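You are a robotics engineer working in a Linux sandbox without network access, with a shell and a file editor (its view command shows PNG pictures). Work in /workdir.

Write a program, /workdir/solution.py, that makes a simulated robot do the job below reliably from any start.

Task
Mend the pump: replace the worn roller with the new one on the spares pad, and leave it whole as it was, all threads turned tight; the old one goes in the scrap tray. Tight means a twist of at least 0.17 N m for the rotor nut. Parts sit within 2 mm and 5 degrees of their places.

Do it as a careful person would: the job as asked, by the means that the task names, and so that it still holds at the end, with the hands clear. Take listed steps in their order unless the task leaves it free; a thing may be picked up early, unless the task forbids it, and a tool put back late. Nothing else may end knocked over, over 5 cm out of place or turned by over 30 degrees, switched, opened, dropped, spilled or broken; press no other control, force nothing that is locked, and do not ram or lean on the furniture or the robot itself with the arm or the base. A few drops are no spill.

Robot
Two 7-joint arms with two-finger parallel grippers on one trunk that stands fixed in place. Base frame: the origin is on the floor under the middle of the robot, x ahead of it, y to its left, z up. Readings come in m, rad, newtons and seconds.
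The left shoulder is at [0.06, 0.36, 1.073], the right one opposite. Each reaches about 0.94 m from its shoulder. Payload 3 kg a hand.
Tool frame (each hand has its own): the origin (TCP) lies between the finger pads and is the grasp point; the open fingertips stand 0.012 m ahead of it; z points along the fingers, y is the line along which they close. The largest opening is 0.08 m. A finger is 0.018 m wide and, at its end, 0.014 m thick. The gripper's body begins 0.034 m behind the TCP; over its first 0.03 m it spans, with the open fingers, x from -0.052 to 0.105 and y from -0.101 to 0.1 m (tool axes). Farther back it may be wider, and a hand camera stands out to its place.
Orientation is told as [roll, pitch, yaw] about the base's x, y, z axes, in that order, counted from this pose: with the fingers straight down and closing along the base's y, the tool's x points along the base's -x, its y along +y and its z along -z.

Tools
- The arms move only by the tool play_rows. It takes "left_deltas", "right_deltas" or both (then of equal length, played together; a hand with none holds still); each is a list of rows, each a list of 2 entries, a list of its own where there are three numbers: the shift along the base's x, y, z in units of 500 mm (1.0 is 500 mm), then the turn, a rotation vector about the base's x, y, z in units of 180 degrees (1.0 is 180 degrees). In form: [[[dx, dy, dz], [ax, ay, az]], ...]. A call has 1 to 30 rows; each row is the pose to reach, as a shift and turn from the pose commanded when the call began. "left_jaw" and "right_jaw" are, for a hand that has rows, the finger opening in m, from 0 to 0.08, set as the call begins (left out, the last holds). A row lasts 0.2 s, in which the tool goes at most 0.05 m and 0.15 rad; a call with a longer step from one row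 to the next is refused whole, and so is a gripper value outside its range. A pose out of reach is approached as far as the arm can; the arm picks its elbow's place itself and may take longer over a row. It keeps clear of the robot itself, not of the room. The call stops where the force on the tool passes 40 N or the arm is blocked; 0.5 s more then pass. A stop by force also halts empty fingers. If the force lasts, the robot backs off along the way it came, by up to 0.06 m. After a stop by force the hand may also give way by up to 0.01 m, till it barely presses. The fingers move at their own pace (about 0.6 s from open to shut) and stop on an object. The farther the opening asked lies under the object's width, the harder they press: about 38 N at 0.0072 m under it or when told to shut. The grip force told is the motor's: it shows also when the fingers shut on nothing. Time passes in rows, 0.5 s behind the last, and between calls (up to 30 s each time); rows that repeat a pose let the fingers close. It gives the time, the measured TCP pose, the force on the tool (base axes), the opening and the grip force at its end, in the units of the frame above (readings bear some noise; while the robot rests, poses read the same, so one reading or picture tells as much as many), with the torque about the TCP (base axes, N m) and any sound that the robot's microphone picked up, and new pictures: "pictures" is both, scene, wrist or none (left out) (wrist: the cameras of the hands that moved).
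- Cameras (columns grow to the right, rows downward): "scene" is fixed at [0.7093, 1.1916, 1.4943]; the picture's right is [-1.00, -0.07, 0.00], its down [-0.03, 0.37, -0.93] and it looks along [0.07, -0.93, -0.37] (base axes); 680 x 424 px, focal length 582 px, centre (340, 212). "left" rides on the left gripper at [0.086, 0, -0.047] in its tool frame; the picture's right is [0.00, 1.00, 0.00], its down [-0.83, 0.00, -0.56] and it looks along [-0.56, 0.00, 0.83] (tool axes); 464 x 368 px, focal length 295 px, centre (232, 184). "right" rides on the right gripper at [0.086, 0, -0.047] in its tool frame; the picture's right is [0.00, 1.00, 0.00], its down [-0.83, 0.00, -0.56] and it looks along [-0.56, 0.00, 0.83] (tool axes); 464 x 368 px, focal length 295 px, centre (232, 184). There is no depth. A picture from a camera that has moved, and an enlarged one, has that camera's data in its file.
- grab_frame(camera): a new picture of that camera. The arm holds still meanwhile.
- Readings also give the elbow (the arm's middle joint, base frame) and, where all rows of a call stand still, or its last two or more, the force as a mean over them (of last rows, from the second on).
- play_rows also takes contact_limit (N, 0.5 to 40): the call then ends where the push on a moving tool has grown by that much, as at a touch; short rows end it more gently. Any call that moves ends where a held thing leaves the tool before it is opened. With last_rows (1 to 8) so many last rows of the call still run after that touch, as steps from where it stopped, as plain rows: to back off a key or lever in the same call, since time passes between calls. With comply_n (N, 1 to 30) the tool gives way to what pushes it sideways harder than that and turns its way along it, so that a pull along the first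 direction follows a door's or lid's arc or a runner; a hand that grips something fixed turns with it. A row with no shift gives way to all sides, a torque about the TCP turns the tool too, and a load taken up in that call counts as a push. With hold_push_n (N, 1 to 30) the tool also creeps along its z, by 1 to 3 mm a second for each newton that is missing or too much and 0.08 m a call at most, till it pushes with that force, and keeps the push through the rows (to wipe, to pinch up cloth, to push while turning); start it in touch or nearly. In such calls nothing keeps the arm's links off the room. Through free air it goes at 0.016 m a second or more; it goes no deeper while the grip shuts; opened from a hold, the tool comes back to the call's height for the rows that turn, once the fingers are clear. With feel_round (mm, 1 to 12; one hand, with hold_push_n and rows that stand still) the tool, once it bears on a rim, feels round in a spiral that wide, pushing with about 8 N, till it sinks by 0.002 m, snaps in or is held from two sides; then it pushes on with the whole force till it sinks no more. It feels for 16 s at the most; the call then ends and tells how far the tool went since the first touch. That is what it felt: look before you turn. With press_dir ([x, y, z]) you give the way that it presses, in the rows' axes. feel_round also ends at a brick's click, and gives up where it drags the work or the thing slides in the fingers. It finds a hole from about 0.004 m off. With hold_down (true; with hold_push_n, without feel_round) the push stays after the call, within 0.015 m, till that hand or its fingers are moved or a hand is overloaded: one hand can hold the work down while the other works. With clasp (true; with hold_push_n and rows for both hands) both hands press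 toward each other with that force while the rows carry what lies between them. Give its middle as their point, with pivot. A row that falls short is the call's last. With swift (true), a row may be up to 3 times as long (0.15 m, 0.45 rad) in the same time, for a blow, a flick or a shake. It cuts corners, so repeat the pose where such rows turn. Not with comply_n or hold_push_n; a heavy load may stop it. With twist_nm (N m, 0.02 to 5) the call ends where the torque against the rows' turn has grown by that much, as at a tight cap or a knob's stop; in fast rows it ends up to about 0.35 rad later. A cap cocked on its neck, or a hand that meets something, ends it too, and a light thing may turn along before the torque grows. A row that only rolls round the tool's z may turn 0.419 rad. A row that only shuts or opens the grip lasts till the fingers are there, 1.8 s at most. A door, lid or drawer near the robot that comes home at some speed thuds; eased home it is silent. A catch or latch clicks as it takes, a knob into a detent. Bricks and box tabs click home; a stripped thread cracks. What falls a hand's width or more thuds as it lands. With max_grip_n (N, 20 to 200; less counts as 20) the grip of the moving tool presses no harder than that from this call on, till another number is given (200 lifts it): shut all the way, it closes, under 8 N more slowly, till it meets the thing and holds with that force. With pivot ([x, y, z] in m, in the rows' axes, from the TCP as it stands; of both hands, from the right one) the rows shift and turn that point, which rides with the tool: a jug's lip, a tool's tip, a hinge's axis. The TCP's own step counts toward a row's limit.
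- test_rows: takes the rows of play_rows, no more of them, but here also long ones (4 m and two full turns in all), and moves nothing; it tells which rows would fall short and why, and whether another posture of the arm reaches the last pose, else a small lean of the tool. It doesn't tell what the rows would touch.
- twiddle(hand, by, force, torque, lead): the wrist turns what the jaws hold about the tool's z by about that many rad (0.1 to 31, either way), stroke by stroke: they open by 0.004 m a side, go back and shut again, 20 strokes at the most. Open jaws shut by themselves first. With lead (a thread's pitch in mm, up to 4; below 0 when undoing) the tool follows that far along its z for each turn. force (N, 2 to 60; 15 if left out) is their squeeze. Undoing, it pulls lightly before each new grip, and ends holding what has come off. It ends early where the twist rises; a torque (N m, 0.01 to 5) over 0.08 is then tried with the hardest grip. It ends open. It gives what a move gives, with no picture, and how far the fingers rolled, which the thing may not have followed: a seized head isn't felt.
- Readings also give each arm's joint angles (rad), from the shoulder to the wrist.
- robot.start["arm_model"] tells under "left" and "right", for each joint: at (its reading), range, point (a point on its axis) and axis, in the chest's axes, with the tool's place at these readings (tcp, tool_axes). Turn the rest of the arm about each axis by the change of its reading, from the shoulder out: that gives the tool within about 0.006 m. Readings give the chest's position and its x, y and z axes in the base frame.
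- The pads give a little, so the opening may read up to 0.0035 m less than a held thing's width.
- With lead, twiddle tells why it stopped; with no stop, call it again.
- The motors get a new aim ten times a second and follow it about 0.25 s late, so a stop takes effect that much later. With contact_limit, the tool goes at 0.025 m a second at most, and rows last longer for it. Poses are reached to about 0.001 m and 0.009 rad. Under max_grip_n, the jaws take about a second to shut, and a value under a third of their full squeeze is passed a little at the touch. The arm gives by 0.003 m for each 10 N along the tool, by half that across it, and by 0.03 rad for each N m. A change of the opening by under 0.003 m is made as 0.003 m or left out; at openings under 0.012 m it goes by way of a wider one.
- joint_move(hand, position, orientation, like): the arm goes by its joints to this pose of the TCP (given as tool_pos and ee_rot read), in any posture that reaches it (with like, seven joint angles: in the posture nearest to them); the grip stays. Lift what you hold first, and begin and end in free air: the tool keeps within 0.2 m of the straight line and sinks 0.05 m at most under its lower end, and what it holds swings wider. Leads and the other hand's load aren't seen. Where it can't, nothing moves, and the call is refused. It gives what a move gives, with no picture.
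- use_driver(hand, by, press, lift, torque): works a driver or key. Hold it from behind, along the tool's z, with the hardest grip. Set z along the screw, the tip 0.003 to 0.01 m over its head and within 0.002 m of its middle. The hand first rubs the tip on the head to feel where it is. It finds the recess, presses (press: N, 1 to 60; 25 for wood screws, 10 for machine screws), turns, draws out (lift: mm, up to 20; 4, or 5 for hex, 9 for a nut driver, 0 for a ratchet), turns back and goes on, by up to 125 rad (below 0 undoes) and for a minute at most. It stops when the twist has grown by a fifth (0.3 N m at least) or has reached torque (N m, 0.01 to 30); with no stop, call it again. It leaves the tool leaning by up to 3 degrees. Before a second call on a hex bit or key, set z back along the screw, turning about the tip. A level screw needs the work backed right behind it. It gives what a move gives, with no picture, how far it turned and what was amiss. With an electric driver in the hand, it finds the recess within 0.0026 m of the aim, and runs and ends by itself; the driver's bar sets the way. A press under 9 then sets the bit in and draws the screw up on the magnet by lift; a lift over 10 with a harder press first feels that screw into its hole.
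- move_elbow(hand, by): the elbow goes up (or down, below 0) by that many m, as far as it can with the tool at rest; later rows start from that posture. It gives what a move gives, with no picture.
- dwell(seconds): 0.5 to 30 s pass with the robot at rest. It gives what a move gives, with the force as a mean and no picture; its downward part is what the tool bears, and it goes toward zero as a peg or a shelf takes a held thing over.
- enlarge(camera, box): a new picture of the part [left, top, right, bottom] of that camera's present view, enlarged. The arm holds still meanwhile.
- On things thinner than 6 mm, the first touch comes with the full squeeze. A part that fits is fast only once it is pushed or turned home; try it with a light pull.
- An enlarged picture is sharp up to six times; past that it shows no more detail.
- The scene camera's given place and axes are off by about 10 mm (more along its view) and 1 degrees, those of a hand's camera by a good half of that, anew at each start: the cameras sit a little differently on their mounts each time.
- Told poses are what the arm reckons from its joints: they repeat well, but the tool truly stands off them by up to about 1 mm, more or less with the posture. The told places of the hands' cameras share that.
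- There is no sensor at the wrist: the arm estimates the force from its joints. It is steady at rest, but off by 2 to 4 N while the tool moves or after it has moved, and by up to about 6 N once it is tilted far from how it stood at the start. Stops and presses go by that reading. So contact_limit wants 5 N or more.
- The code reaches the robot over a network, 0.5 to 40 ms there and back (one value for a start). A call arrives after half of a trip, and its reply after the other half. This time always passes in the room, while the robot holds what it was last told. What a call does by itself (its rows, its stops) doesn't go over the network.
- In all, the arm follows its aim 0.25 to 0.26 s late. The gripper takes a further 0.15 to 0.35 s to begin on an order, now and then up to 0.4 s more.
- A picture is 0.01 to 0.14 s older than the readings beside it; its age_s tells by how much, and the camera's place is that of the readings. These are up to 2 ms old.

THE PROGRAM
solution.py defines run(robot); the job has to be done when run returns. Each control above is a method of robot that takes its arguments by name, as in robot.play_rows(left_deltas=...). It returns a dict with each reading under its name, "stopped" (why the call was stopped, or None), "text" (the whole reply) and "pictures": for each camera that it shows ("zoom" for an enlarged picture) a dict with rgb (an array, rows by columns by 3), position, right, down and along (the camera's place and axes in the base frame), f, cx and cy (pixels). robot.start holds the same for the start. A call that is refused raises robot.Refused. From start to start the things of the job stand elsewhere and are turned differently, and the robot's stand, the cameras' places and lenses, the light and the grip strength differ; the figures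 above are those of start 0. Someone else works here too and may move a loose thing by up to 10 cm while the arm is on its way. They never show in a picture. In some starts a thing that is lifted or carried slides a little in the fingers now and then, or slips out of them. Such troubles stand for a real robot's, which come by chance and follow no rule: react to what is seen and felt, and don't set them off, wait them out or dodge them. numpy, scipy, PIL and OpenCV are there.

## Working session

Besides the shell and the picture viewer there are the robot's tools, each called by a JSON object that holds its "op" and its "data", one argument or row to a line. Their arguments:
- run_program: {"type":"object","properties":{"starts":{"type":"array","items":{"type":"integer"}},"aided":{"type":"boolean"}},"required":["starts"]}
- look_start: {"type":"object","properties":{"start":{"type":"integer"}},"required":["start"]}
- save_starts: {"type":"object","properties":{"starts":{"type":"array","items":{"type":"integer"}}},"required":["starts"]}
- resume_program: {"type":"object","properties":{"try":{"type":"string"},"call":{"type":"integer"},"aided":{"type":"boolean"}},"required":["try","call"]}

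Start 0 reads:
t: 0.0
left_tool_pos: [0.605, 0.3301, 1.221]
left_ee_rot: [0.0, 0.0, 0.0]
left_wrist_force: [0.0, 0.0, 0.0]
left_torque: [0.0, 0.0, 0.0]
left_finger_gap: 0.08
left_finger_force: 0.1
left_joint angles: [0.059, -0.051, -0.005, 1.744, 0.0, 1.449, 0.054]
left_elbow: [0.1261, 0.3559, 1.3929]
right_tool_pos: [0.563, -0.1378, 1.2492]
right_ee_rot: [-0.002, 0.0, 0.002]
right_wrist_force: [0.0, 0.0, 0.0]
right_torque: [0.0, 0.0, 0.0]
right_finger_gap: 0.08
right_finger_force: 0.1
right_joint angles: [0.328, -0.024, 0.086, 1.639, 0.002, 1.527, 0.412]
right_elbow: [0.1281, -0.3289, 1.3911]
chest position: [-0.0001, -0.0001, 1.073]
chest axes: [[1.0, 0.0, 0.0], [0.0, 1.0, 0.0], [0.0, 0.0, 1.0]]
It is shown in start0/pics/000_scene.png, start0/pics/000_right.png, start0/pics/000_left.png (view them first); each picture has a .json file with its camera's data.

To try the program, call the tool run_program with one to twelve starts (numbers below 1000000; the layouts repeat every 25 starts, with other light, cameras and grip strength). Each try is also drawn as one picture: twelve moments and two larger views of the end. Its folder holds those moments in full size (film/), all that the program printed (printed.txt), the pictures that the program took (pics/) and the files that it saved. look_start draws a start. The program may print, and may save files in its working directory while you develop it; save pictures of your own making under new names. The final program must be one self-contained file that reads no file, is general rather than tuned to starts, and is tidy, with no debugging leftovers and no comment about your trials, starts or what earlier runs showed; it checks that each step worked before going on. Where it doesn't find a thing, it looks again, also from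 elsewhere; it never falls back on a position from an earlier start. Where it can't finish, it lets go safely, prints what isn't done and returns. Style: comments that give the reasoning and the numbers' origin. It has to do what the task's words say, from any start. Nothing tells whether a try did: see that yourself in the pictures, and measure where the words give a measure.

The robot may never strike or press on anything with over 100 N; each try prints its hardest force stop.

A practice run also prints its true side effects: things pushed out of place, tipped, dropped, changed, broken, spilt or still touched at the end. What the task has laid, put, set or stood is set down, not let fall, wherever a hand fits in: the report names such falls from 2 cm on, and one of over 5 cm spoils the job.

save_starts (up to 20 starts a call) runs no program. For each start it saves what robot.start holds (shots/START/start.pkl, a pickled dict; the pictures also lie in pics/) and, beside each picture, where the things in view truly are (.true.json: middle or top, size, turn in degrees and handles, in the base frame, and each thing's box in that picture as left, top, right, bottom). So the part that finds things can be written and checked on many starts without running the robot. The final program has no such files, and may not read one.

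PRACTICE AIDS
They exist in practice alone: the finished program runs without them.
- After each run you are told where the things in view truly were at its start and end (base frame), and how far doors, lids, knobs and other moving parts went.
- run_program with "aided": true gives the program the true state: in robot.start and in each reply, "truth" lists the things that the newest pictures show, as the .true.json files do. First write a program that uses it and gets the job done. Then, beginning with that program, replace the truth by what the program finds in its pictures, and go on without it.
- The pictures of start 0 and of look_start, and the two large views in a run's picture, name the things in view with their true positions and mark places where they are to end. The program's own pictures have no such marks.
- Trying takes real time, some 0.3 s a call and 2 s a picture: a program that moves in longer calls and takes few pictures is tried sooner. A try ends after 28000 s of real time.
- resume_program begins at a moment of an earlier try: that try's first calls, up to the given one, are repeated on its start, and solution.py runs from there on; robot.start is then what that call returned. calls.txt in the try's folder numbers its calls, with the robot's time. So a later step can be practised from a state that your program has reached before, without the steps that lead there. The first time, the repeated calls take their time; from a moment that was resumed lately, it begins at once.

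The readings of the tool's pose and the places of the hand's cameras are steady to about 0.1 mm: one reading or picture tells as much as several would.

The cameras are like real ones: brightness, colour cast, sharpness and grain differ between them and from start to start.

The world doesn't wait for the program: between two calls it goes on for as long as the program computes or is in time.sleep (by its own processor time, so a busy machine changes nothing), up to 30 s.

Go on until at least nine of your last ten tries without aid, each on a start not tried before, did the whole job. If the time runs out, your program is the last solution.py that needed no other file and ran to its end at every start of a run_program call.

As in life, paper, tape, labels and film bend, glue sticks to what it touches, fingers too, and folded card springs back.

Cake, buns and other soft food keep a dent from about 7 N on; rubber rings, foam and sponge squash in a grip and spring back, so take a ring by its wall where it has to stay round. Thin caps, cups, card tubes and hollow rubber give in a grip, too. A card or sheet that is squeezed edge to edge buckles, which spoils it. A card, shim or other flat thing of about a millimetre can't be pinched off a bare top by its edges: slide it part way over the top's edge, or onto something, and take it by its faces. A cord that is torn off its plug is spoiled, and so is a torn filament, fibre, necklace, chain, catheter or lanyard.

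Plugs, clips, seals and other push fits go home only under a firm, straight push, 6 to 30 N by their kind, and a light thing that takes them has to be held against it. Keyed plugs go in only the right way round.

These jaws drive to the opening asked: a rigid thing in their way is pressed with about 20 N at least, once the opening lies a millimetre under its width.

```bash
cd /workdir; ls -laR . | head -50; cat start0/pics/*.json; nproc; free -g; python3 -c "import cv2, scipy, numpy; print(cv2.__version__, scipy.__version__, numpy.__version__)"
```

```text
.:
total 16
drwxr-xr-x  4 agent agent 4096 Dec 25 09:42 .
drwxr-xr-x 22 root  root  4096 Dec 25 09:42 ..
drwxr-xr-x  2 agent agent 4096 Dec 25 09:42 pics
drwxr-xr-x  3 agent agent 4096 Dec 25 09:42 start0

./pics:
total 8
drwxr-xr-x 2 agent agent 4096 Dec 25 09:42 .
drwxr-xr-x 4 agent agent 4096 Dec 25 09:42 ..

./start0:
total 12
drwxr-xr-x 3 agent agent 4096 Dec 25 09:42 .
drwxr-xr-x 4 agent agent 4096 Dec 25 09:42 ..
drwxr-xr-x 2 agent agent 4096 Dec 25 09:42 pics

./start0/pics:
total 896
drwxr-xr-x 2 agent agent   4096 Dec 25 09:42 .
drwxr-xr-x 3 agent agent   4096 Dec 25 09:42 ..
-rw-r--r-- 1 agent agent    192 Jan  1  1970 000_left.json
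-rw-r--r-- 1 agent agent 264709 Jan  1  1970 000_left.png
-rw-r--r-- 1 agent agent    197 Jan  1  1970 000_right.json
-rw-r--r-- 1 agent agent 274388 Jan  1  1970 000_right.png
-rw-r--r-- 1 agent agent    199 Jan  1  1970 000_scene.json
-rw-r--r-- 1 agent agent 352362 Jan  1  1970 000_scene.png
{"position": [0.5194, 0.3304, 1.2684], "right": [0.0011, 1.0, -0.0017], "down": [0.8267, 0.0, 0.5626], "along": [0.5626, -0.002, -0.8267], "f": 294.6, "cx": 232.0, "cy": 184.0, "age_s": 0.051}{"position": [0.4776, -0.1376, 1.297], "right": [-0.0015, 1.0, -0.0024], "down": [0.8272, 0.0026, 0.5619], "along": [0.5619, -0.0011, -0.8272], "f": 294.6, "cx": 232.0, "cy": 184.0, "age_s": 0.025}{"position": [0.7093, 1.1916, 1.4943], "right": [-0.9975, -0.0705, 0.0], "down": [-0.0261, 0.3689, -0.9291], "along": [0.0655, -0.9268, -0.3698], "f": 582.5, "cx": 340.0, "cy": 212.0, "age_s": 0.106}2
               total        used        free      shared  buff/cache   available
Mem:               3           0           3           0           0           3
Swap:              0           0           0
4.12.0 1.16.1 2.3.5
```

View /workdir/start0/pics/000_scene.png

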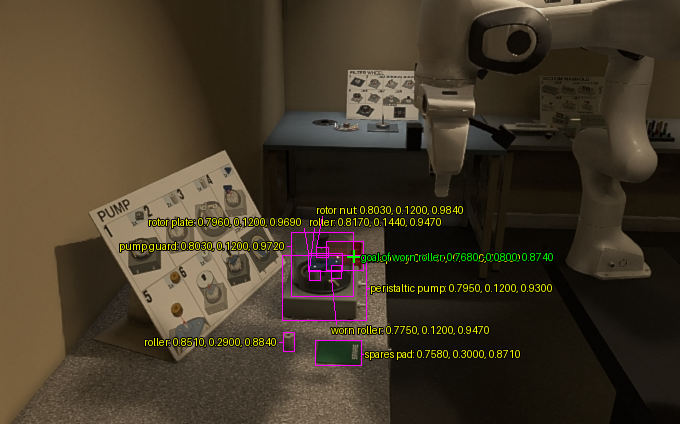

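View /workdir/start0/pics/000_right.png

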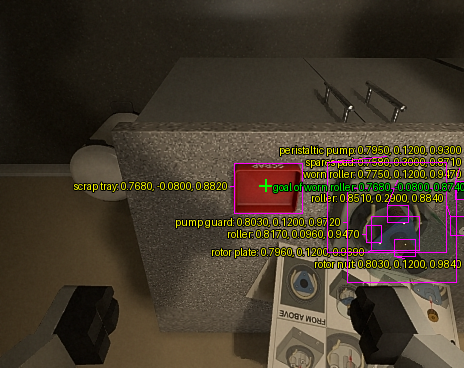

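View /workdir/start0/pics/000_left.png

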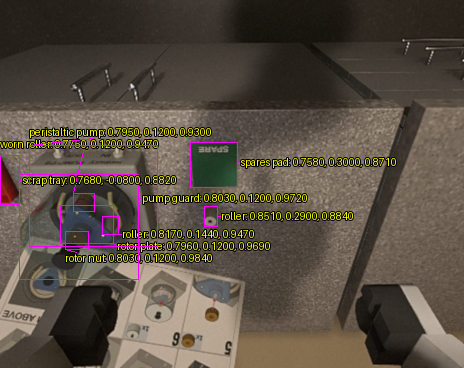

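{"op": "save_starts", "data": {
  "starts": [0,1,2,3,4,5,6,7,8,9,10,11,12]
}}

```text
shots/0: start.pkl, pics/000_scene.true.json, pics/000_right.true.json, pics/000_left.true.json
shots/1: start.pkl, pics/000_scene.true.json, pics/000_right.true.json, pics/000_left.true.json
shots/2: start.pkl, pics/000_scene.true.json, pics/000_right.true.json, pics/000_left.true.json
shots/3: start.pkl, pics/000_scene.true.json, pics/000_right.true.json, pics/000_left.true.json
shots/4: start.pkl, pics/000_scene.true.json, pics/000_right.true.json, pics/000_left.true.json
shots/5: start.pkl, pics/000_scene.true.json, pics/000_right.true.json, pics/000_left.true.json
shots/6: start.pkl, pics/000_scene.true.json, pics/000_right.true.json, pics/000_left.true.json
shots/7: start.pkl, pics/000_scene.true.json, pics/000_right.true.json, pics/000_left.true.json
shots/8: start.pkl, pics/000_scene.true.json, pics/000_right.true.json, pics/000_left.true.json
shots/9: start.pkl, pics/000_scene.true.json, pics/000_right.true.json, pics/000_left.true.json
shots/10: start.pkl, pics/000_scene.true.json, pics/000_right.true.json, pics/000_left.true.json
shots/11: start.pkl, pics/000_scene.true.json, pics/000_right.true.json, pics/000_left.true.json
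shots/12: start.pkl, pics/000_scene.true.json, pics/000_right.true.json, pics/000_left.true.json
```

{"op": "save_starts", "data": {
  "starts": [13,14,15,16,17,18,19,20,21,22,23,24]
}}

```text
shots/13: start.pkl, pics/000_scene.true.json, pics/000_right.true.json, pics/000_left.true.json
shots/14: start.pkl, pics/000_scene.true.json, pics/000_right.true.json, pics/000_left.true.json
shots/15: start.pkl, pics/000_scene.true.json, pics/000_right.true.json, pics/000_left.true.json
shots/16: start.pkl, pics/000_scene.true.json, pics/000_right.true.json, pics/000_left.true.json
shots/17: start.pkl, pics/000_scene.true.json, pics/000_right.true.json, pics/000_left.true.json
shots/18: start.pkl, pics/000_scene.true.json, pics/000_right.true.json, pics/000_left.true.json
shots/19: start.pkl, pics/000_scene.true.json, pics/000_right.true.json, pics/000_left.true.json
shots/20: start.pkl, pics/000_scene.true.json, pics/000_right.true.json, pics/000_left.true.json
shots/21: start.pkl, pics/000_scene.true.json, pics/000_right.true.json, pics/000_left.true.json
shots/22: start.pkl, pics/000_scene.true.json, pics/000_right.true.json, pics/000_left.true.json
shots/23: start.pkl, pics/000_scene.true.json, pics/000_right.true.json, pics/000_left.true.json
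shots/24: start.pkl, pics/000_scene.true.json, pics/000_right.true.json, pics/000_left.true.json
```

```bash
cd /workdir; ls -R shots/0; cat shots/0/pics/000_scene.true.json; echo; python3 -c "
import pickle
s=pickle.load(open('shots/0/start.pkl','rb'))
for k,v in s.items():
    if k=='pictures':
        for c,p in v.items(): print(c,{a:(b if a!='rgb' else b.shape) for a,b in p.items()})
    else: print(k,repr(v))
"
```

```text
shots/0:
pics
start.pkl

shots/0/pics:
000_left.json
000_left.png
000_left.true.json
000_right.json
000_right.png
000_right.true.json
000_scene.json
000_scene.png
000_scene.true.json
{"time_s": 0.0, "things": [{"name": "roller", "centre": [0.817, 0.144, 0.947], "size": [0.021, 0.021, 0.028], "yaw": -90.0, "tilt": 0, "foot_top_z": [0.933, 0.961], "box": [309, 270, 320, 280]}, {"name": "roller", "centre": [0.817, 0.096, 0.947], "size": [0.021, 0.021, 0.028], "yaw": -90.0, "tilt": 0, "foot_top_z": [0.933, 0.961]}, {"name": "roller", "centre": [0.851, 0.29, 0.884], "size": [0.021, 0.021, 0.028], "yaw": 70.0, "tilt": 0, "foot_top_z": [0.87, 0.898], "box": [283, 332, 294, 351]}, {"name": "rotor plate", "centre": [0.796, 0.12, 0.969], "size": [0.074, 0.067, 0.016], "yaw": -90.0, "tilt": 0, "foot_top_z": [0.961, 0.977], "box": [308, 253, 342, 271]}, {"name": "rotor nut", "centre": [0.803, 0.12, 0.984], "size": [0.025, 0.025, 0.014], "yaw": -90.0, "tilt": 0, "foot_top_z": [0.977, 0.991], "box": [316, 247, 328, 257]}, {"name": "pump guard", "centre": [0.803, 0.12, 0.972], "size": [0.126, 0.126, 0.104], "yaw": -90.0, "tilt": 0, "foot_top_z": [0.92, 1.024], "box": [291, 232, 353, 296]}, {"name": "worn roller", "centre": [0.775, 0.12, 0.947], "size": [0.021, 0.021, 0.028], "yaw": -90.0, "tilt": 0, "foot_top_z": [0.933, 0.961], "box": [331, 265, 341, 278]}, {"name":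 "scrap", "top": [0.768, -0.08, 0.874], "size": [0.104, 0.084], "yaw": -90.0}, {"name": "spares pad", "centre": [0.758, 0.3, 0.871], "size": [0.07, 0.08, 0.003], "yaw": -90.0, "tilt": 0, "foot_top_z": [0.87, 0.873], "box": [315, 340, 361, 365]}, {"name": "scrap tray", "centre": [0.768, -0.08, 0.882], "size": [0.11, 0.09, 0.025], "yaw": -90.0, "tilt": 0, "foot_top_z": [0.87, 0.895], "box": [326, 241, 363, 270]}, {"name": "peristaltic pump", "centre": [0.795, 0.12, 0.93], "size": [0.15, 0.166, 0.12], "yaw": -90.0, "tilt": 0, "foot_top_z": [0.87, 0.99], "box": [282, 255, 366, 320]}]}
stopped None
text 't: 0.0\nleft_tool_pos: [0.605, 0.3301, 1.221]\nleft_ee_rot: [0.0, 0.0, 0.0]\nleft_wrist_force: [0.0, 0.0, 0.0]\nleft_torque: [0.0, 0.0, 0.0]\nleft_finger_gap: 0.08\nleft_finger_force: 0.1\nleft_joint angles: [0.059, -0.051, -0.005, 1.744, 0.0, 1.449, 0.054]\nleft_elbow: [0.1261, 0.3559, 1.3929]\nright_tool_pos: [0.563, -0.1378, 1.2492]\nright_ee_rot: [-0.002, 0.0, 0.002]\nright_wrist_force: [0.0, 0.0, 0.0]\nright_torque: [0.0, 0.0, 0.0]\nright_finger_gap: 0.08\nright_finger_force: 0.1\nright_joint angles: [0.328, -0.024, 0.086, 1.639, 0.002, 1.527, 0.412]\nright_elbow: [0.1281, -0.3289, 1.3911]\nchest position: [-0.0001, -0.0001, 1.073]\nchest axes: [[1.0, 0.0, 0.0], [0.0, 1.0, 0.0], [0.0, 0.0, 1.0]]'
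t 0.0
left_tool_pos [0.605, 0.3301, 1.221]
left_ee_rot [0.0, 0.0, 0.0]
left_wrist_force [0.0, 0.0, 0.0]
left_torque [0.0, 0.0, 0.0]
left_finger_gap 0.08
left_finger_force 0.1
left_joint angles [0.059, -0.051, -0.005, 1.744, 0.0, 1.449, 0.054]
left_elbow [0.1261, 0.3559, 1.3929]
right_tool_pos [0.563, -0.1378, 1.2492]
right_ee_rot [-0.002, 0.0, 0.002]
right_wrist_force [0.0, 0.0, 0.0]
right_torque [0.0, 0.0, 0.0]
right_finger_gap 0.08
right_finger_force 0.1
right_joint angles [0.328, -0.024, 0.086, 1.639, 0.002, 1.527, 0.412]
right_elbow [0.1281, -0.3289, 1.3911]
chest position [-0.0001, -0.0001, 1.073]
chest axes [[1.0, 0.0, 0.0], [0.0, 1.0, 0.0], [0.0, 0.0, 1.0]]
scene {'position': array([0.7093, 1.1916, 1.4943]), 'right': array([-0.9975, -0.0705,  0.    ]), 'down': array([-0.0261,  0.3689, -0.9291]), 'along': array([ 0.0655, -0.9268, -0.3698]), 'f': 582.5, 'cx': 340.0, 'cy': 212.0, 'age_s': 0.106, 'rgb': (424, 680, 3)}
right {'position': array([ 0.4776, -0.1376,  1.297 ]), 'right': array([-0.0015,  1.    , -0.0024]), 'down': array([0.8272, 0.0026, 0.5619]), 'along': array([ 0.5619, -0.0011, -0.8272]), 'f': 294.6, 'cx': 232.0, 'cy': 184.0, 'age_s': 0.025, 'rgb': (368, 464, 3)}
left {'position': array([0.5194, 0.3304, 1.2684]), 'right': array([ 0.0011,  1.    , -0.0017]), 'down': array([0.8267, 0.    , 0.5626]), 'along': array([ 0.5626, -0.002 , -0.8267]), 'f': 294.6, 'cx': 232.0, 'cy': 184.0, 'age_s': 0.051, 'rgb': (368, 464, 3)}
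arm_model {'left': {'at': [0.05952, -0.05044, -0.00471, 1.74306, 0.0, 1.44862, 0.05463], 'range': [[-2.86234, 2.86234], [-1.72788, 1.72788], [-2.86234, 2.86234], [0.10472, 3.03687], [-2.86234, 2.86234], [-0.57596, 3.12414], [-3.64774, 2.07694]], 'point': [[0.06, 0.36, 0.0], [0.06, 0.36, 0.0], [0.0441, 0.3609, 0.3156], [0.1264, 0.3564, 0.3198], [0.517, 0.335, 0.355], [0.517, 0.335, 0.355], [0.6049, 0.3301, 0.248]], 'axis': [[0.0, 0.0, -1.0], [0.0595, 0.9982, 0.0], [0.0503, -0.003, -0.9987], [0.0549, 0.9985, -0.0002], [-0.9911, 0.0545, 0.1216], [0.0549, 0.9985, -0.0002], [-0.0003, 0.0002, 1.0]], 'slides': [False, False, False, False, False, False, False], 'tcp': [0.6049, 0.3301, 0.148], 'tool_axes': [[-1.0, 0.0002, -0.0003], [0.0002, 1.0, -0.0002], [0.0003, -0.0002, -1.0]]}, 'right': {'at': [0.32882, -0.02391, 0.08587, 1.63904, 0.00122, 1.52769, 0.41242], 'range': [[-2.86234, 2.86234], [-1.72788, 1.72788], [-2.86234, 2.86234], [0.10472, 3.03687], [-2.86234, 2.86234], [-0.57596, 3.12414], [-3.64774, 2.07694]], 'point': [[0.06, -0.36, 0.0], [0.06, -0.36, 0.0], [0.0528, -0.3624, 0.3159], [0.1283, -0.3292, 0.3179], [0.4827, -0.173, 0.3833], [0.4827, -0.173, 0.3833], [0.5632, -0.1377, 0.2762]], 'axis': [[0.0, 0.0, 1.0], [-0.3229, 0.9464, 0.0], [-0.0227, -0.0077, 0.9997], [-0.4029, 0.9152, -0.0021], [0.9144, 0.4024, -0.0443], [-0.4029, 0.9153, -0.0008], [-0.0008, -0.0012, -1.0]], 'slides': [False, False, False, False, False, False, False], 'tcp': [0.5631, -0.1379, 0.1762], 'tool_axes': [[-1.0, -0.0023, 0.0008], [-0.0023, 1.0, -0.0012], [-0.0008, -0.0012, -1.0]]}}
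```

```bash
cd /workdir; mkdir -p dev; python3 -c "
import json,pickle
for s in range(25):
    st=pickle.load(open(f'shots/{s}/start.pkl','rb'))
    print('---',s, st['left_tool_pos'], st['right_tool_pos'], st['pictures']['scene']['position'], st['pictures']['scene']['f'], st['pictures']['left']['f'],st['chest position'])
    seen={}
    for c in ['scene','left','right']:
        t=json.load(open(f'shots/{s}/pics/000_{c}.true.json'))
        for th in t['things']:
            k=(th['name'],tuple(th.get('centre',th.get('top'))))
            seen.setdefault(k,[th,''])
            if 'box' in th: seen[k][1]+=c[0]
    for k,(th,v) in seen.items():
        print('   ',k[0],k[1],th['size'],th['yaw'],th.get('tilt'),th.get('foot_top_z'),v)
"
```

```text
--- 0 [0.605, 0.3301, 1.221] [0.563, -0.1378, 1.2492] [0.7093 1.1916 1.4943] 582.5 294.6 [-0.0001, -0.0001, 1.073]
    roller (0.817, 0.144, 0.947) [0.021, 0.021, 0.028] -90.0 0 [0.933, 0.961] sl
    roller (0.817, 0.096, 0.947) [0.021, 0.021, 0.028] -90.0 0 [0.933, 0.961] r
    roller (0.851, 0.29, 0.884) [0.021, 0.021, 0.028] 70.0 0 [0.87, 0.898] slr
    rotor plate (0.796, 0.12, 0.969) [0.074, 0.067, 0.016] -90.0 0 [0.961, 0.977] slr
    rotor nut (0.803, 0.12, 0.984) [0.025, 0.025, 0.014] -90.0 0 [0.977, 0.991] slr
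    pump guard (0.803, 0.12, 0.972) [0.126, 0.126, 0.104] -90.0 0 [0.92, 1.024] slr
    worn roller (0.775, 0.12, 0.947) [0.021, 0.021, 0.028] -90.0 0 [0.933, 0.961] slr
    scrap (0.768, -0.08, 0.874) [0.104, 0.084] -90.0 None None 
    spares pad (0.758, 0.3, 0.871) [0.07, 0.08, 0.003] -90.0 0 [0.87, 0.873] slr
    scrap tray (0.768, -0.08, 0.882) [0.11, 0.09, 0.025] -90.0 0 [0.87, 0.895] slr
    peristaltic pump (0.795, 0.12, 0.93) [0.15, 0.166, 0.12] -90.0 0 [0.87, 0.99] slr
--- 1 [0.5442, 0.1856, 1.258] [0.4934, -0.1994, 1.2637] [-0.1357 -0.7983  1.4871] 582.5 294.6 [-0.0001, -0.0001, 1.0728]
    roller (0.717, -0.006, 0.947) [0.021, 0.021, 0.028] -90.0 0 [0.933, 0.961] l
    roller (0.717, -0.054, 0.947) [0.021, 0.021, 0.028] -90.0 0 [0.933, 0.961] sr
    roller (0.753, 0.168, 0.884) [0.021, 0.021, 0.028] -36.0 0 [0.87, 0.898] slr
    rotor plate (0.696, -0.03, 0.969) [0.074, 0.067, 0.016] -90.0 0 [0.961, 0.977] slr
    rotor nut (0.703, -0.03, 0.984) [0.025, 0.025, 0.014] -90.0 0 [0.977, 0.991] slr
    pump guard (0.703, -0.03, 0.972) [0.126, 0.126, 0.104] -90.0 0 [0.92, 1.024] slr
    worn roller (0.675, -0.03, 0.947) [0.021, 0.021, 0.028] -90.0 0 [0.933, 0.961] slr
    scrap (0.668, -0.23, 0.874) [0.104, 0.084] -90.0 None None 
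    spares pad (0.658, 0.15, 0.871) [0.07, 0.08, 0.003] -90.0 0 [0.87, 0.873] slr
    scrap tray (0.668, -0.23, 0.882) [0.11, 0.09, 0.025] -90.0 0 [0.87, 0.895] slr
    peristaltic pump (0.695, -0.03, 0.93) [0.15, 0.166, 0.12] -90.0 0 [0.87, 0.99] slr
--- 2 [0.5539, 0.4053, 1.2522] [0.6195, -0.215, 1.214] [0.2471 0.6663 1.4342] 582.5 294.6 [-0.0003, -0.0001, 1.073]
    roller (0.817, 0.144, 0.947) [0.021, 0.021, 0.028] -90.0 0 [0.933, 0.961] sl
    roller (0.817, 0.096, 0.947) [0.021, 0.021, 0.028] -90.0 0 [0.933, 0.961] r
    roller (0.744, 0.235, 0.884) [0.021, 0.021, 0.028] -115.0 0 [0.87, 0.898] sl
    rotor plate (0.796, 0.12, 0.969) [0.074, 0.067, 0.016] -90.0 0 [0.961, 0.977] slr
    rotor nut (0.803, 0.12, 0.984) [0.025, 0.025, 0.014] -90.0 0 [0.977, 0.991] sl
    pump guard (0.803, 0.12, 0.972) [0.126, 0.126, 0.104] -90.0 0 [0.92, 1.024] slr
    worn roller (0.775, 0.12, 0.947) [0.021, 0.021, 0.028] -90.0 0 [0.933, 0.961] sl
    scrap (0.768, -0.08, 0.874) [0.104, 0.084] -90.0 None None 
    scrap tray (0.768, -0.08, 0.882) [0.11, 0.09, 0.025] -90.0 0 [0.87, 0.895] sr
    spares pad (0.758, 0.3, 0.871) [0.07, 0.08, 0.003] -90.0 0 [0.87, 0.873] sl
--- 3 [0.5168, 0.3901, 1.2214] [0.6343, -0.1536, 1.2223] [0.2142 0.8102 1.27  ] 582.5 294.6 [0.0001, 0.0002, 1.073]
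    roller (0.717, 0.144, 0.947) [0.021, 0.021, 0.028] -90.0 0 [0.933, 0.961] sl
    roller (0.717, 0.096, 0.947) [0.021, 0.021, 0.028] -90.0 0 [0.933, 0.961] r
    roller (0.786, 0.242, 0.884) [0.021, 0.021, 0.028] 120.0 0 [0.87, 0.898] sl
    rotor plate (0.696, 0.12, 0.969) [0.074, 0.067, 0.016] -90.0 0 [0.961, 0.977] slr
    rotor nut (0.703, 0.12, 0.984) [0.025, 0.025, 0.014] -90.0 0 [0.977, 0.991] sl
    pump guard (0.703, 0.12, 0.972) [0.126, 0.126, 0.104] -90.0 0 [0.92, 1.024] slr
    worn roller (0.675, 0.12, 0.947) [0.021, 0.021, 0.028] -90.0 0 [0.933, 0.961] slr
    scrap (0.668, -0.08, 0.874) [0.104, 0.084] -90.0 None None 
    scrap tray (0.668, -0.08, 0.882) [0.11, 0.09, 0.025] -90.0 0 [0.87, 0.895] sr
    spares pad (0.658, 0.3, 0.871) [0.07, 0.08, 0.003] -90.0 0 [0.87, 0.873] sl
    peristaltic pump (0.695, 0.12, 0.93) [0.15, 0.166, 0.12] -90.0 0 [0.87, 0.99] slr
--- 4 [0.5247, 0.1986, 1.2414] [0.5776, -0.3885, 1.2513] [ 0.1259 -1.0666  1.3489] 582.5 294.6 [-0.0001, -0.0001, 1.0728]
    roller (0.767, -0.006, 0.947) [0.021, 0.021, 0.028] -90.0 0 [0.933, 0.961] l
    roller (0.767, -0.054, 0.947) [0.021, 0.021, 0.028] -90.0 0 [0.933, 0.961] sr
    roller (0.747, -0.146, 0.884) [0.021, 0.021, 0.028] 105.0 0 [0.87, 0.898] slr
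    rotor plate (0.746, -0.03, 0.969) [0.074, 0.067, 0.016] -90.0 0 [0.961, 0.977] slr
    rotor nut (0.753, -0.03, 0.984) [0.025, 0.025, 0.014] -90.0 0 [0.977, 0.991] sl
    pump guard (0.753, -0.03, 0.972) [0.126, 0.126, 0.104] -90.0 0 [0.92, 1.024] slr
    worn roller (0.725, -0.03, 0.947) [0.021, 0.021, 0.028] -90.0 0 [0.933, 0.961] sl
    scrap (0.718, -0.23, 0.874) [0.104, 0.084] -90.0 None None 
    spares pad (0.708, 0.15, 0.871) [0.07, 0.08, 0.003] -90.0 0 [0.87, 0.873] sl
    scrap tray (0.718, -0.23, 0.882) [0.11, 0.09, 0.025] -90.0 0 [0.87, 0.895] slr
--- 5 [0.5045, 0.2423, 1.2667] [0.6068, -0.2028, 1.261] [ 0.2035 -0.595   1.3622] 561.8 294.6 [0.0, -0.0001, 1.073]
    roller (0.767, 0.144, 0.947) [0.021, 0.021, 0.028] -90.0 0 [0.933, 0.961] l
    roller (0.767, 0.096, 0.947) [0.021, 0.021, 0.028] -90.0 0 [0.933, 0.961] sr
    roller (0.673, 0.226, 0.884) [0.021, 0.021, 0.028] 121.0 0 [0.87, 0.898] sl
    rotor plate (0.746, 0.12, 0.969) [0.074, 0.067, 0.016] -90.0 0 [0.961, 0.977] slr
    rotor nut (0.753, 0.12, 0.984) [0.025, 0.025, 0.014] -90.0 0 [0.977, 0.991] slr
    pump guard (0.753, 0.12, 0.972) [0.126, 0.126, 0.104] -90.0 0 [0.92, 1.024] slr
    worn roller (0.725, 0.12, 0.947) [0.021, 0.021, 0.028] -90.0 0 [0.933, 0.961] slr
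    scrap (0.718, -0.08, 0.874) [0.104, 0.084] -90.0 None None 
    scrap tray (0.718, -0.08, 0.882) [0.11, 0.09, 0.025] -90.0 0 [0.87, 0.895] slr
    spares pad (0.708, 0.3, 0.871) [0.07, 0.08, 0.003] -90.0 0 [0.87, 0.873] sl
--- 6 [0.4588, 0.2378, 1.2364] [0.6406, -0.1359, 1.2233] [ 0.5599 -1.0428  1.2925] 582.5 294.6 [-0.0, 0.0001, 1.073]
    roller (0.767, 0.144, 0.947) [0.021, 0.021, 0.028] -90.0 0 [0.933, 0.961] l
    roller (0.767, 0.096, 0.947) [0.021, 0.021, 0.028] -90.0 0 [0.933, 0.961] sr
    roller (0.665, 0.224, 0.884) [0.021, 0.021, 0.028] 156.0 0 [0.87, 0.898] sl
    rotor plate (0.746, 0.12, 0.969) [0.074, 0.067, 0.016] -90.0 0 [0.961, 0.977] slr
    rotor nut (0.753, 0.12, 0.984) [0.025, 0.025, 0.014] -90.0 0 [0.977, 0.991] slr
    pump guard (0.753, 0.12, 0.972) [0.126, 0.126, 0.104] -90.0 0 [0.92, 1.024] slr
    worn roller (0.725, 0.12, 0.947) [0.021, 0.021, 0.028] -90.0 0 [0.933, 0.961] slr
    scrap (0.718, -0.08, 0.874) [0.104, 0.084] -90.0 None None 
    scrap tray (0.718, -0.08, 0.882) [0.11, 0.09, 0.025] -90.0 0 [0.87, 0.895] slr
    peristaltic pump (0.745, 0.12, 0.93) [0.15, 0.166, 0.12] -90.0 0 [0.87, 0.99] slr
    spares pad (0.708, 0.3, 0.871) [0.07, 0.08, 0.003] -90.0 0 [0.87, 0.873] sl
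--- 7 [0.5533, 0.2383, 1.2253] [0.5496, -0.3048, 1.2988] [ 0.1043 -0.6238  1.4422] 538.1 294.6 [-0.0002, 0.0001, 1.073]
    roller (0.717, -0.006, 0.947) [0.021, 0.021, 0.028] -90.0 0 [0.933, 0.961] l
    roller (0.717, -0.054, 0.947) [0.021, 0.021, 0.028] -90.0 0 [0.933, 0.961] sr
    roller (0.587, 0.105, 0.884) [0.021, 0.021, 0.028] 175.0 0 [0.87, 0.898] sl
    rotor plate (0.696, -0.03, 0.969) [0.074, 0.067, 0.016] -90.0 0 [0.961, 0.977] slr
    rotor nut (0.703, -0.03, 0.984) [0.025, 0.025, 0.014] -90.0 0 [0.977, 0.991] slr
    pump guard (0.703, -0.03, 0.972) [0.126, 0.126, 0.104] -90.0 0 [0.92, 1.024] slr
    worn roller (0.675, -0.03, 0.947) [0.021, 0.021, 0.028] -90.0 0 [0.933, 0.961] slr
    scrap (0.668, -0.23, 0.874) [0.104, 0.084] -90.0 None None 
    spares pad (0.658, 0.15, 0.871) [0.07, 0.08, 0.003] -90.0 0 [0.87, 0.873] sl
    scrap tray (0.668, -0.23, 0.882) [0.11, 0.09, 0.025] -90.0 0 [0.87, 0.895] sr
    peristaltic pump (0.695, -0.03, 0.93) [0.15, 0.166, 0.12] -90.0 0 [0.87, 0.99] slr
--- 8 [0.5892, 0.1566, 1.2923] [0.5435, -0.3892, 1.2993] [ 0.0867 -0.5843  1.5989] 582.5 294.6 [0.0001, 0.0001, 1.073]
    roller (0.717, -0.056, 0.947) [0.021, 0.021, 0.028] -90.0 0 [0.933, 0.961] l
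    roller (0.717, -0.104, 0.947) [0.021, 0.021, 0.028] -90.0 0 [0.933, 0.961] sr
    roller (0.584, -0.061, 0.884) [0.021, 0.021, 0.028] -66.0 0 [0.87, 0.898] slr
    rotor plate (0.696, -0.08, 0.969) [0.074, 0.067, 0.016] -90.0 0 [0.961, 0.977] slr
    rotor nut (0.703, -0.08, 0.984) [0.025, 0.025, 0.014] -90.0 0 [0.977, 0.991] slr
    pump guard (0.703, -0.08, 0.972) [0.126, 0.126, 0.104] -90.0 0 [0.92, 1.024] slr
    worn roller (0.675, -0.08, 0.947) [0.021, 0.021, 0.028] -90.0 0 [0.933, 0.961] slr
    scrap (0.668, -0.28, 0.874) [0.104, 0.084] -90.0 None None 
    spares pad (0.658, 0.1, 0.871) [0.07, 0.08, 0.003] -90.0 0 [0.87, 0.873] sl
--- 9 [0.5589, 0.342, 1.2313] [0.5512, -0.1894, 1.3056] [ 0.1693 -0.5353  1.3095] 497.8 294.6 [-0.0, -0.0001, 1.073]
    roller (0.717, 0.094, 0.947) [0.021, 0.021, 0.028] -90.0 0 [0.933, 0.961] l
    roller (0.717, 0.046, 0.947) [0.021, 0.021, 0.028] -90.0 0 [0.933, 0.961] sr
    roller (0.715, 0.347, 0.884) [0.021, 0.021, 0.028] -115.0 0 [0.87, 0.898] sl
    rotor plate (0.696, 0.07, 0.969) [0.074, 0.067, 0.016] -90.0 0 [0.961, 0.977] slr
    rotor nut (0.703, 0.07, 0.984) [0.025, 0.025, 0.014] -90.0 0 [0.977, 0.991] slr
    pump guard (0.703, 0.07, 0.972) [0.126, 0.126, 0.104] -90.0 0 [0.92, 1.024] slr
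    worn roller (0.675, 0.07, 0.947) [0.021, 0.021, 0.028] -90.0 0 [0.933, 0.961] slr
    scrap (0.668, -0.13, 0.874) [0.104, 0.084] -90.0 None None 
    spares pad (0.658, 0.25, 0.871) [0.07, 0.08, 0.003] -90.0 0 [0.87, 0.873] sl
    scrap tray (0.668, -0.13, 0.882) [0.11, 0.09, 0.025] -90.0 0 [0.87, 0.895] sr
--- 10 [0.5976, 0.3293, 1.219] [0.528, -0.1444, 1.2741] [0.0426 0.5833 1.3259] 568.9 294.6 [-0.0, -0.0, 1.073]
    roller (0.717, 0.044, 0.947) [0.021, 0.021, 0.028] -90.0 0 [0.933, 0.961] sl
    roller (0.717, -0.004, 0.947) [0.021, 0.021, 0.028] -90.0 0 [0.933, 0.961] r
    roller (0.606, 0.219, 0.886) [0.021, 0.021, 0.028] -72.0 14 [0.869, 0.903] slr
    rotor plate (0.696, 0.02, 0.969) [0.074, 0.067, 0.016] -90.0 0 [0.961, 0.977] slr
    rotor nut (0.703, 0.02, 0.984) [0.025, 0.025, 0.014] -90.0 0 [0.977, 0.991] sr
    pump guard (0.703, 0.02, 0.972) [0.126, 0.126, 0.104] -90.0 0 [0.92, 1.024] slr
    worn roller (0.675, 0.02, 0.947) [0.021, 0.021, 0.028] -90.0 0 [0.933, 0.961] sr
    scrap (0.668, -0.18, 0.874) [0.104, 0.084] -90.0 None None 
    spares pad (0.649, 0.196, 0.871) [0.07, 0.08, 0.003] -97.0 0 [0.87, 0.873] slr
    scrap tray (0.668, -0.18, 0.882) [0.11, 0.09, 0.025] -90.0 0 [0.87, 0.895] sr
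    peristaltic pump (0.695, 0.02, 0.93) [0.15, 0.166, 0.12] -90.0 0 [0.87, 0.99] slr
--- 11 [0.4589, 0.158, 1.2755] [0.5691, -0.2915, 1.2962] [-0.0122 -0.7629  1.6916] 582.5 294.6 [0.0, 0.0, 1.073]
    roller (0.767, -0.006, 0.947) [0.021, 0.021, 0.028] -90.0 0 [0.933, 0.961] l
    roller (0.767, -0.054, 0.947) [0.021, 0.021, 0.028] -90.0 0 [0.933, 0.961] sr
    roller (0.696, 0.078, 0.884) [0.021, 0.021, 0.028] 15.0 0 [0.87, 0.898] slr
    rotor plate (0.746, -0.03, 0.969) [0.074, 0.067, 0.016] -90.0 0 [0.961, 0.977] slr
    rotor nut (0.753, -0.03, 0.984) [0.025, 0.025, 0.014] -90.0 0 [0.977, 0.991] slr
    pump guard (0.753, -0.03, 0.972) [0.126, 0.126, 0.104] -90.0 0 [0.92, 1.024] slr
    worn roller (0.725, -0.03, 0.947) [0.021, 0.021, 0.028] -90.0 0 [0.933, 0.961] slr
    scrap (0.718, -0.23, 0.874) [0.104, 0.084] -90.0 None None 
    scrap tray (0.718, -0.23, 0.882) [0.11, 0.09, 0.025] -90.0 0 [0.87, 0.895] slr
--- 12 [0.6128, 0.2151, 1.2367] [0.5072, -0.3548, 1.3068] [-0.0653 -0.0092  1.5202] 349.6 294.6 [0.0001, -0.0001, 1.073]
    roller (0.717, -0.056, 0.947) [0.021, 0.021, 0.028] -90.0 0 [0.933, 0.961] sl
    roller (0.717, -0.104, 0.947) [0.021, 0.021, 0.028] -90.0 0 [0.933, 0.961] r
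    roller (0.722, 0.083, 0.884) [0.021, 0.021, 0.028] -35.0 0 [0.87, 0.898] slr
    rotor plate (0.696, -0.08, 0.969) [0.074, 0.067, 0.016] -90.0 0 [0.961, 0.977] slr
    rotor nut (0.703, -0.08, 0.984) [0.025, 0.025, 0.014] -90.0 0 [0.977, 0.991] slr
    pump guard (0.703, -0.08, 0.972) [0.126, 0.126, 0.104] -90.0 0 [0.92, 1.024] slr
    worn roller (0.675, -0.08, 0.947) [0.021, 0.021, 0.028] -90.0 0 [0.933, 0.961] slr
    scrap (0.668, -0.28, 0.874) [0.104, 0.084] -90.0 None None 
    spares pad (0.658, 0.1, 0.871) [0.07, 0.08, 0.003] -90.0 0 [0.87, 0.873] slr
--- 13 [0.5265, 0.1736, 1.2041] [0.5116, -0.238, 1.2442] [0.4764 0.7169 1.2578] 575.0 294.6 [0.0002, -0.0001, 1.0729]
    roller (0.717, -0.056, 0.947) [0.021, 0.021, 0.028] -90.0 0 [0.933, 0.961] sl
    roller (0.717, -0.104, 0.947) [0.021, 0.021, 0.028] -90.0 0 [0.933, 0.961] r
    roller (0.745, 0.088, 0.884) [0.021, 0.021, 0.028] -171.0 0 [0.87, 0.898] slr
    rotor plate (0.696, -0.08, 0.969) [0.074, 0.067, 0.016] -90.0 0 [0.961, 0.977] slr
    rotor nut (0.703, -0.08, 0.984) [0.025, 0.025, 0.014] -90.0 0 [0.977, 0.991] slr
    pump guard (0.703, -0.08, 0.972) [0.126, 0.126, 0.104] -90.0 0 [0.92, 1.024] slr
    worn roller (0.675, -0.08, 0.947) [0.021, 0.021, 0.028] -90.0 0 [0.933, 0.961] slr
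    scrap (0.668, -0.28, 0.874) [0.104, 0.084] -90.0 None None 
    spares pad (0.658, 0.1, 0.871) [0.07, 0.08, 0.003] -90.0 0 [0.87, 0.873] slr
    scrap tray (0.668, -0.28, 0.882) [0.11, 0.09, 0.025] -90.0 0 [0.87, 0.895] sr
    peristaltic pump (0.695, -0.08, 0.93) [0.15, 0.166, 0.12] -90.0 0 [0.87, 0.99] slr
--- 14 [0.4976, 0.4075, 1.2436] [0.521, -0.1171, 1.2314] [0.4962 0.9637 1.2316] 536.3 294.6 [-0.0, 0.0, 1.073]
    roller (0.717, 0.144, 0.947) [0.021, 0.021, 0.028] -90.0 0 [0.933, 0.961] sl
    roller (0.717, 0.096, 0.947) [0.021, 0.021, 0.028] -90.0 0 [0.933, 0.961] r
    roller (0.761, 0.404, 0.884) [0.021, 0.021, 0.028] -140.0 0 [0.87, 0.898] sl
    rotor plate (0.696, 0.12, 0.969) [0.074, 0.067, 0.016] -90.0 0 [0.961, 0.977] slr
    rotor nut (0.703, 0.12, 0.984) [0.025, 0.025, 0.014] -90.0 0 [0.977, 0.991] slr
    pump guard (0.703, 0.12, 0.972) [0.126, 0.126, 0.104] -90.0 0 [0.92, 1.024] slr
    worn roller (0.675, 0.12, 0.947) [0.021, 0.021, 0.028] -90.0 0 [0.933, 0.961] slr
    scrap (0.668, -0.08, 0.874) [0.104, 0.084] -90.0 None None 
    scrap tray (0.668, -0.08, 0.882) [0.11, 0.09, 0.025] -90.0 0 [0.87, 0.895] sr
    spares pad (0.658, 0.3, 0.871) [0.07, 0.08, 0.003] -90.0 0 [0.87, 0.873] sl
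    peristaltic pump (0.695, 0.12, 0.93) [0.15, 0.166, 0.12] -90.0 0 [0.87, 0.99] slr
--- 15 [0.4716, 0.2914, 1.2964] [0.5135, -0.0521, 1.1996] [-0.1333  0.8067  1.7222] 582.5 294.6 [-0.0001, 0.0, 1.0729]
    roller (0.717, 0.144, 0.947) [0.021, 0.021, 0.028] -90.0 0 [0.933, 0.961] sl
    roller (0.717, 0.096, 0.947) [0.021, 0.021, 0.028] -90.0 0 [0.933, 0.961] r
    roller (0.613, 0.391, 0.884) [0.021, 0.021, 0.028] -53.0 0 [0.87, 0.898] sl
    rotor plate (0.696, 0.12, 0.969) [0.074, 0.067, 0.016] -90.0 0 [0.961, 0.977] slr
    rotor nut (0.703, 0.12, 0.984) [0.025, 0.025, 0.014] -90.0 0 [0.977, 0.991] slr
    pump guard (0.703, 0.12, 0.972) [0.126, 0.126, 0.104] -90.0 0 [0.92, 1.024] slr
    worn roller (0.675, 0.12, 0.947) [0.021, 0.021, 0.028] -90.0 0 [0.933, 0.961] slr
    scrap (0.668, -0.08, 0.874) [0.104, 0.084] -90.0 None None 
    scrap tray (0.668, -0.08, 0.882) [0.11, 0.09, 0.025] -90.0 0 [0.87, 0.895] slr
    peristaltic pump (0.695, 0.12, 0.93) [0.15, 0.166, 0.12] -90.0 0 [0.87, 0.99] slr
--- 16 [0.5619, 0.2066, 1.277] [0.476, -0.2229, 1.2516] [ 0.3429 -0.1032  1.8102] 582.5 294.6 [-0.0002, 0.0001, 1.0731]
    roller (0.717, 0.044, 0.947) [0.021, 0.021, 0.028] -90.0 0 [0.933, 0.961] l
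    roller (0.717, -0.004, 0.947) [0.021, 0.021, 0.028] -90.0 0 [0.933, 0.961] r
    roller (0.825, 0.15, 0.884) [0.021, 0.021, 0.028] 96.0 0 [0.87, 0.898] slr
    rotor plate (0.696, 0.02, 0.969) [0.074, 0.067, 0.016] -90.0 0 [0.961, 0.977] slr
    rotor nut (0.703, 0.02, 0.984) [0.025, 0.025, 0.014] -90.0 0 [0.977, 0.991] slr
    pump guard (0.703, 0.02, 0.972) [0.126, 0.126, 0.104] -90.0 0 [0.92, 1.024] slr
    worn roller (0.675, 0.02, 0.947) [0.021, 0.021, 0.028] -90.0 0 [0.933, 0.961] slr
    scrap (0.668, -0.18, 0.874) [0.104, 0.084] -90.0 None None 
    spares pad (0.658, 0.2, 0.871) [0.07, 0.08, 0.003] -90.0 0 [0.87, 0.873] slr
    scrap tray (0.668, -0.18, 0.882) [0.11, 0.09, 0.025] -90.0 0 [0.87, 0.895] slr
    peristaltic pump (0.695, 0.02, 0.93) [0.15, 0.166, 0.12] -90.0 0 [0.87, 0.99] slr
--- 17 [0.5527, 0.2559, 1.2064] [0.5882, -0.2261, 1.2998] [-0.0561 -0.8787  1.2962] 582.5 294.6 [0.0001, -0.0, 1.0729]
    roller (0.717, 0.044, 0.947) [0.021, 0.021, 0.028] -90.0 0 [0.933, 0.961] l
    roller (0.717, -0.004, 0.947) [0.021, 0.021, 0.028] -90.0 0 [0.933, 0.961] sr
    roller (0.737, 0.264, 0.884) [0.021, 0.021, 0.028] 170.0 0 [0.87, 0.898] sl
    rotor plate (0.696, 0.02, 0.969) [0.074, 0.067, 0.016] -90.0 0 [0.961, 0.977] slr
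    rotor nut (0.703, 0.02, 0.984) [0.025, 0.025, 0.014] -90.0 0 [0.977, 0.991] slr
    pump guard (0.703, 0.02, 0.972) [0.126, 0.126, 0.104] -90.0 0 [0.92, 1.024] slr
    worn roller (0.675, 0.02, 0.947) [0.021, 0.021, 0.028] -90.0 0 [0.933, 0.961] slr
    scrap (0.668, -0.18, 0.874) [0.104, 0.084] -90.0 None None 
    spares pad (0.658, 0.2, 0.871) [0.07, 0.08, 0.003] -90.0 0 [0.87, 0.873] sl
    peristaltic pump (0.695, 0.02, 0.93) [0.15, 0.166, 0.12] -90.0 0 [0.87, 0.99] slr
    scrap tray (0.668, -0.18, 0.882) [0.11, 0.09, 0.025] -90.0 0 [0.87, 0.895] sr
--- 18 [0.5406, 0.3581, 1.2824] [0.5432, -0.1013, 1.2315] [ 0.1818 -0.461   1.2142] 560.2 294.6 [0.0002, 0.0001, 1.0731]
    roller (0.817, 0.144, 0.947) [0.021, 0.021, 0.028] -90.0 0 [0.933, 0.961] l
    roller (0.817, 0.096, 0.947) [0.021, 0.021, 0.028] -90.0 0 [0.933, 0.961] sr
    roller (0.7, 0.225, 0.884) [0.021, 0.021, 0.028] -161.0 0 [0.87, 0.898] slr
    rotor plate (0.796, 0.12, 0.969) [0.074, 0.067, 0.016] -90.0 0 [0.961, 0.977] slr
    rotor nut (0.803, 0.12, 0.984) [0.025, 0.025, 0.014] -90.0 0 [0.977, 0.991] slr
    pump guard (0.803, 0.12, 0.972) [0.126, 0.126, 0.104] -90.0 0 [0.92, 1.024] slr
    worn roller (0.775, 0.12, 0.947) [0.021, 0.021, 0.028] -90.0 0 [0.933, 0.961] slr
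    scrap (0.768, -0.08, 0.874) [0.104, 0.084] -90.0 None None 
    scrap tray (0.768, -0.08, 0.882) [0.11, 0.09, 0.025] -90.0 0 [0.87, 0.895] slr
--- 19 [0.5661, 0.299, 1.2314] [0.5281, -0.2524, 1.2441] [ 0.1213 -0.9469  1.4022] 582.5 294.6 [0.0001, -0.0001, 1.0732]
    roller (0.767, 0.044, 0.947) [0.021, 0.021, 0.028] -90.0 0 [0.933, 0.961] l
    roller (0.767, -0.004, 0.947) [0.021, 0.021, 0.028] -90.0 0 [0.933, 0.961] sr
    roller (0.651, 0.125, 0.884) [0.021, 0.021, 0.028] 158.0 0 [0.87, 0.898] slr
    rotor plate (0.746, 0.02, 0.969) [0.074, 0.067, 0.016] -90.0 0 [0.961, 0.977] slr
    rotor nut (0.753, 0.02, 0.984) [0.025, 0.025, 0.014] -90.0 0 [0.977, 0.991] slr
    pump guard (0.753, 0.02, 0.972) [0.126, 0.126, 0.104] -90.0 0 [0.92, 1.024] slr
    worn roller (0.725, 0.02, 0.947) [0.021, 0.021, 0.028] -90.0 0 [0.933, 0.961] slr
    scrap (0.718, -0.18, 0.874) [0.104, 0.084] -90.0 None None 
    spares pad (0.708, 0.2, 0.871) [0.07, 0.08, 0.003] -90.0 0 [0.87, 0.873] sl
    scrap tray (0.718, -0.18, 0.882) [0.11, 0.09, 0.025] -90.0 0 [0.87, 0.895] sr
--- 20 [0.6297, 0.2609, 1.2512] [0.4976, -0.1434, 1.2631] [0.1797 0.5328 1.4615] 582.5 294.6 [-0.0001, -0.0, 1.0729]
    roller (0.717, 0.094, 0.947) [0.021, 0.021, 0.028] -90.0 0 [0.933, 0.961] sl
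    roller (0.717, 0.046, 0.947) [0.021, 0.021, 0.028] -90.0 0 [0.933, 0.961] r
    roller (0.734, 0.206, 0.884) [0.021, 0.021, 0.028] -14.0 0 [0.87, 0.898] slr
    rotor plate (0.696, 0.07, 0.969) [0.074, 0.067, 0.016] -90.0 0 [0.961, 0.977] slr
    rotor nut (0.703, 0.07, 0.984) [0.025, 0.025, 0.014] -90.0 0 [0.977, 0.991] slr
    pump guard (0.703, 0.07, 0.972) [0.126, 0.126, 0.104] -90.0 0 [0.92, 1.024] slr
    worn roller (0.675, 0.07, 0.947) [0.021, 0.021, 0.028] -90.0 0 [0.933, 0.961] slr
    scrap (0.668, -0.13, 0.874) [0.104, 0.084] -90.0 None None 
    spares pad (0.658, 0.25, 0.871) [0.07, 0.08, 0.003] -90.0 0 [0.87, 0.873] slr
    peristaltic pump (0.695, 0.07, 0.93) [0.15, 0.166, 0.12] -90.0 0 [0.87, 0.99] slr
    scrap tray (0.668, -0.13, 0.882) [0.11, 0.09, 0.025] -90.0 0 [0.87, 0.895] slr
--- 21 [0.5351, 0.3577, 1.2628] [0.5951, -0.2219, 1.2885] [0.3562 0.8355 1.2452] 568.5 294.6 [0.0, -0.0001, 1.073]
    roller (0.717, 0.094, 0.947) [0.021, 0.021, 0.028] -90.0 0 [0.933, 0.961] sl
    roller (0.717, 0.046, 0.947) [0.021, 0.021, 0.028] -90.0 0 [0.933, 0.961] r
    roller (0.698, 0.314, 0.884) [0.021, 0.021, 0.028] -107.0 0 [0.87, 0.898] sl
    rotor plate (0.696, 0.07, 0.969) [0.074, 0.067, 0.016] -90.0 0 [0.961, 0.977] slr
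    rotor nut (0.703, 0.07, 0.984) [0.025, 0.025, 0.014] -90.0 0 [0.977, 0.991] slr
    pump guard (0.703, 0.07, 0.972) [0.126, 0.126, 0.104] -90.0 0 [0.92, 1.024] slr
    worn roller (0.675, 0.07, 0.947) [0.021, 0.021, 0.028] -90.0 0 [0.933, 0.961] slr
    scrap (0.668, -0.13, 0.874) [0.104, 0.084] -90.0 None None 
    spares pad (0.658, 0.25, 0.871) [0.07, 0.08, 0.003] -90.0 0 [0.87, 0.873] sl
    scrap tray (0.668, -0.13, 0.882) [0.11, 0.09, 0.025] -90.0 0 [0.87, 0.895] sr
--- 22 [0.5957, 0.3578, 1.2368] [0.477, -0.0901, 1.2488] [0.1553 0.6324 1.3723] 582.5 294.6 [-0.0001, -0.0001, 1.0728]
    roller (0.817, 0.144, 0.947) [0.021, 0.021, 0.028] -90.0 0 [0.933, 0.961] sl
    roller (0.817, 0.096, 0.947) [0.021, 0.021, 0.028] -90.0 0 [0.933, 0.961] r
    roller (0.83, 0.359, 0.884) [0.021, 0.021, 0.028] 130.0 0 [0.87, 0.898] slr
    rotor plate (0.796, 0.12, 0.969) [0.074, 0.067, 0.016] -90.0 0 [0.961, 0.977] slr
    rotor nut (0.803, 0.12, 0.984) [0.025, 0.025, 0.014] -90.0 0 [0.977, 0.991] slr
    pump guard (0.803, 0.12, 0.972) [0.126, 0.126, 0.104] -90.0 0 [0.92, 1.024] slr
    worn roller (0.775, 0.12, 0.947) [0.021, 0.021, 0.028] -90.0 0 [0.933, 0.961] slr
    scrap (0.768, -0.08, 0.874) [0.104, 0.084] -90.0 None None 
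    spares pad (0.758, 0.3, 0.871) [0.07, 0.08, 0.003] -90.0 0 [0.87, 0.873] slr
--- 23 [0.4991, 0.3318, 1.2375] [0.5979, -0.1867, 1.242] [-0.0589  0.9307  1.2508] 582.5 294.6 [-0.0, 0.0001, 1.073]
    roller (0.717, 0.144, 0.947) [0.021, 0.021, 0.028] -90.0 0 [0.933, 0.961] sl
    roller (0.717, 0.096, 0.947) [0.021, 0.021, 0.028] -90.0 0 [0.933, 0.961] r
    roller (0.733, 0.246, 0.884) [0.021, 0.021, 0.028] -133.0 0 [0.87, 0.898] sl
    rotor plate (0.696, 0.12, 0.969) [0.074, 0.067, 0.016] -90.0 0 [0.961, 0.977] slr
    rotor nut (0.703, 0.12, 0.984) [0.025, 0.025, 0.014] -90.0 0 [0.977, 0.991] sl
    pump guard (0.703, 0.12, 0.972) [0.126, 0.126, 0.104] -90.0 0 [0.92, 1.024] slr
    worn roller (0.675, 0.12, 0.947) [0.021, 0.021, 0.028] -90.0 0 [0.933, 0.961] slr
    scrap (0.668, -0.08, 0.874) [0.104, 0.084] -90.0 None None 
    scrap tray (0.668, -0.08, 0.882) [0.11, 0.09, 0.025] -90.0 0 [0.87, 0.895] slr
    spares pad (0.658, 0.3, 0.871) [0.07, 0.08, 0.003] -90.0 0 [0.87, 0.873] sl
    peristaltic pump (0.695, 0.12, 0.93) [0.15, 0.166, 0.12] -90.0 0 [0.87, 0.99] slr
--- 24 [0.5251, 0.2833, 1.2729] [0.5038, -0.2438, 1.2553] [0.0589 0.8692 1.6642] 582.5 294.6 [0.0, -0.0001, 1.073]
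    roller (0.717, 0.044, 0.947) [0.021, 0.021, 0.028] -90.0 0 [0.933, 0.961] sl
    roller (0.717, -0.004, 0.947) [0.021, 0.021, 0.028] -90.0 0 [0.933, 0.961] r
    roller (0.773, 0.141, 0.884) [0.021, 0.021, 0.028] 175.0 0 [0.87, 0.898] slr
    rotor plate (0.696, 0.02, 0.969) [0.074, 0.067, 0.016] -90.0 0 [0.961, 0.977] slr
    rotor nut (0.703, 0.02, 0.984) [0.025, 0.025, 0.014] -90.0 0 [0.977, 0.991] slr
    pump guard (0.703, 0.02, 0.972) [0.126, 0.126, 0.104] -90.0 0 [0.92, 1.024] slr
    worn roller (0.675, 0.02, 0.947) [0.021, 0.021, 0.028] -90.0 0 [0.933, 0.961] slr
    scrap (0.668, -0.18, 0.874) [0.104, 0.084] -90.0 None None 
    scrap tray (0.668, -0.18, 0.882) [0.11, 0.09, 0.025] -90.0 0 [0.87, 0.895] sr
    spares pad (0.658, 0.2, 0.871) [0.07, 0.08, 0.003] -90.0 0 [0.87, 0.873] sl
```

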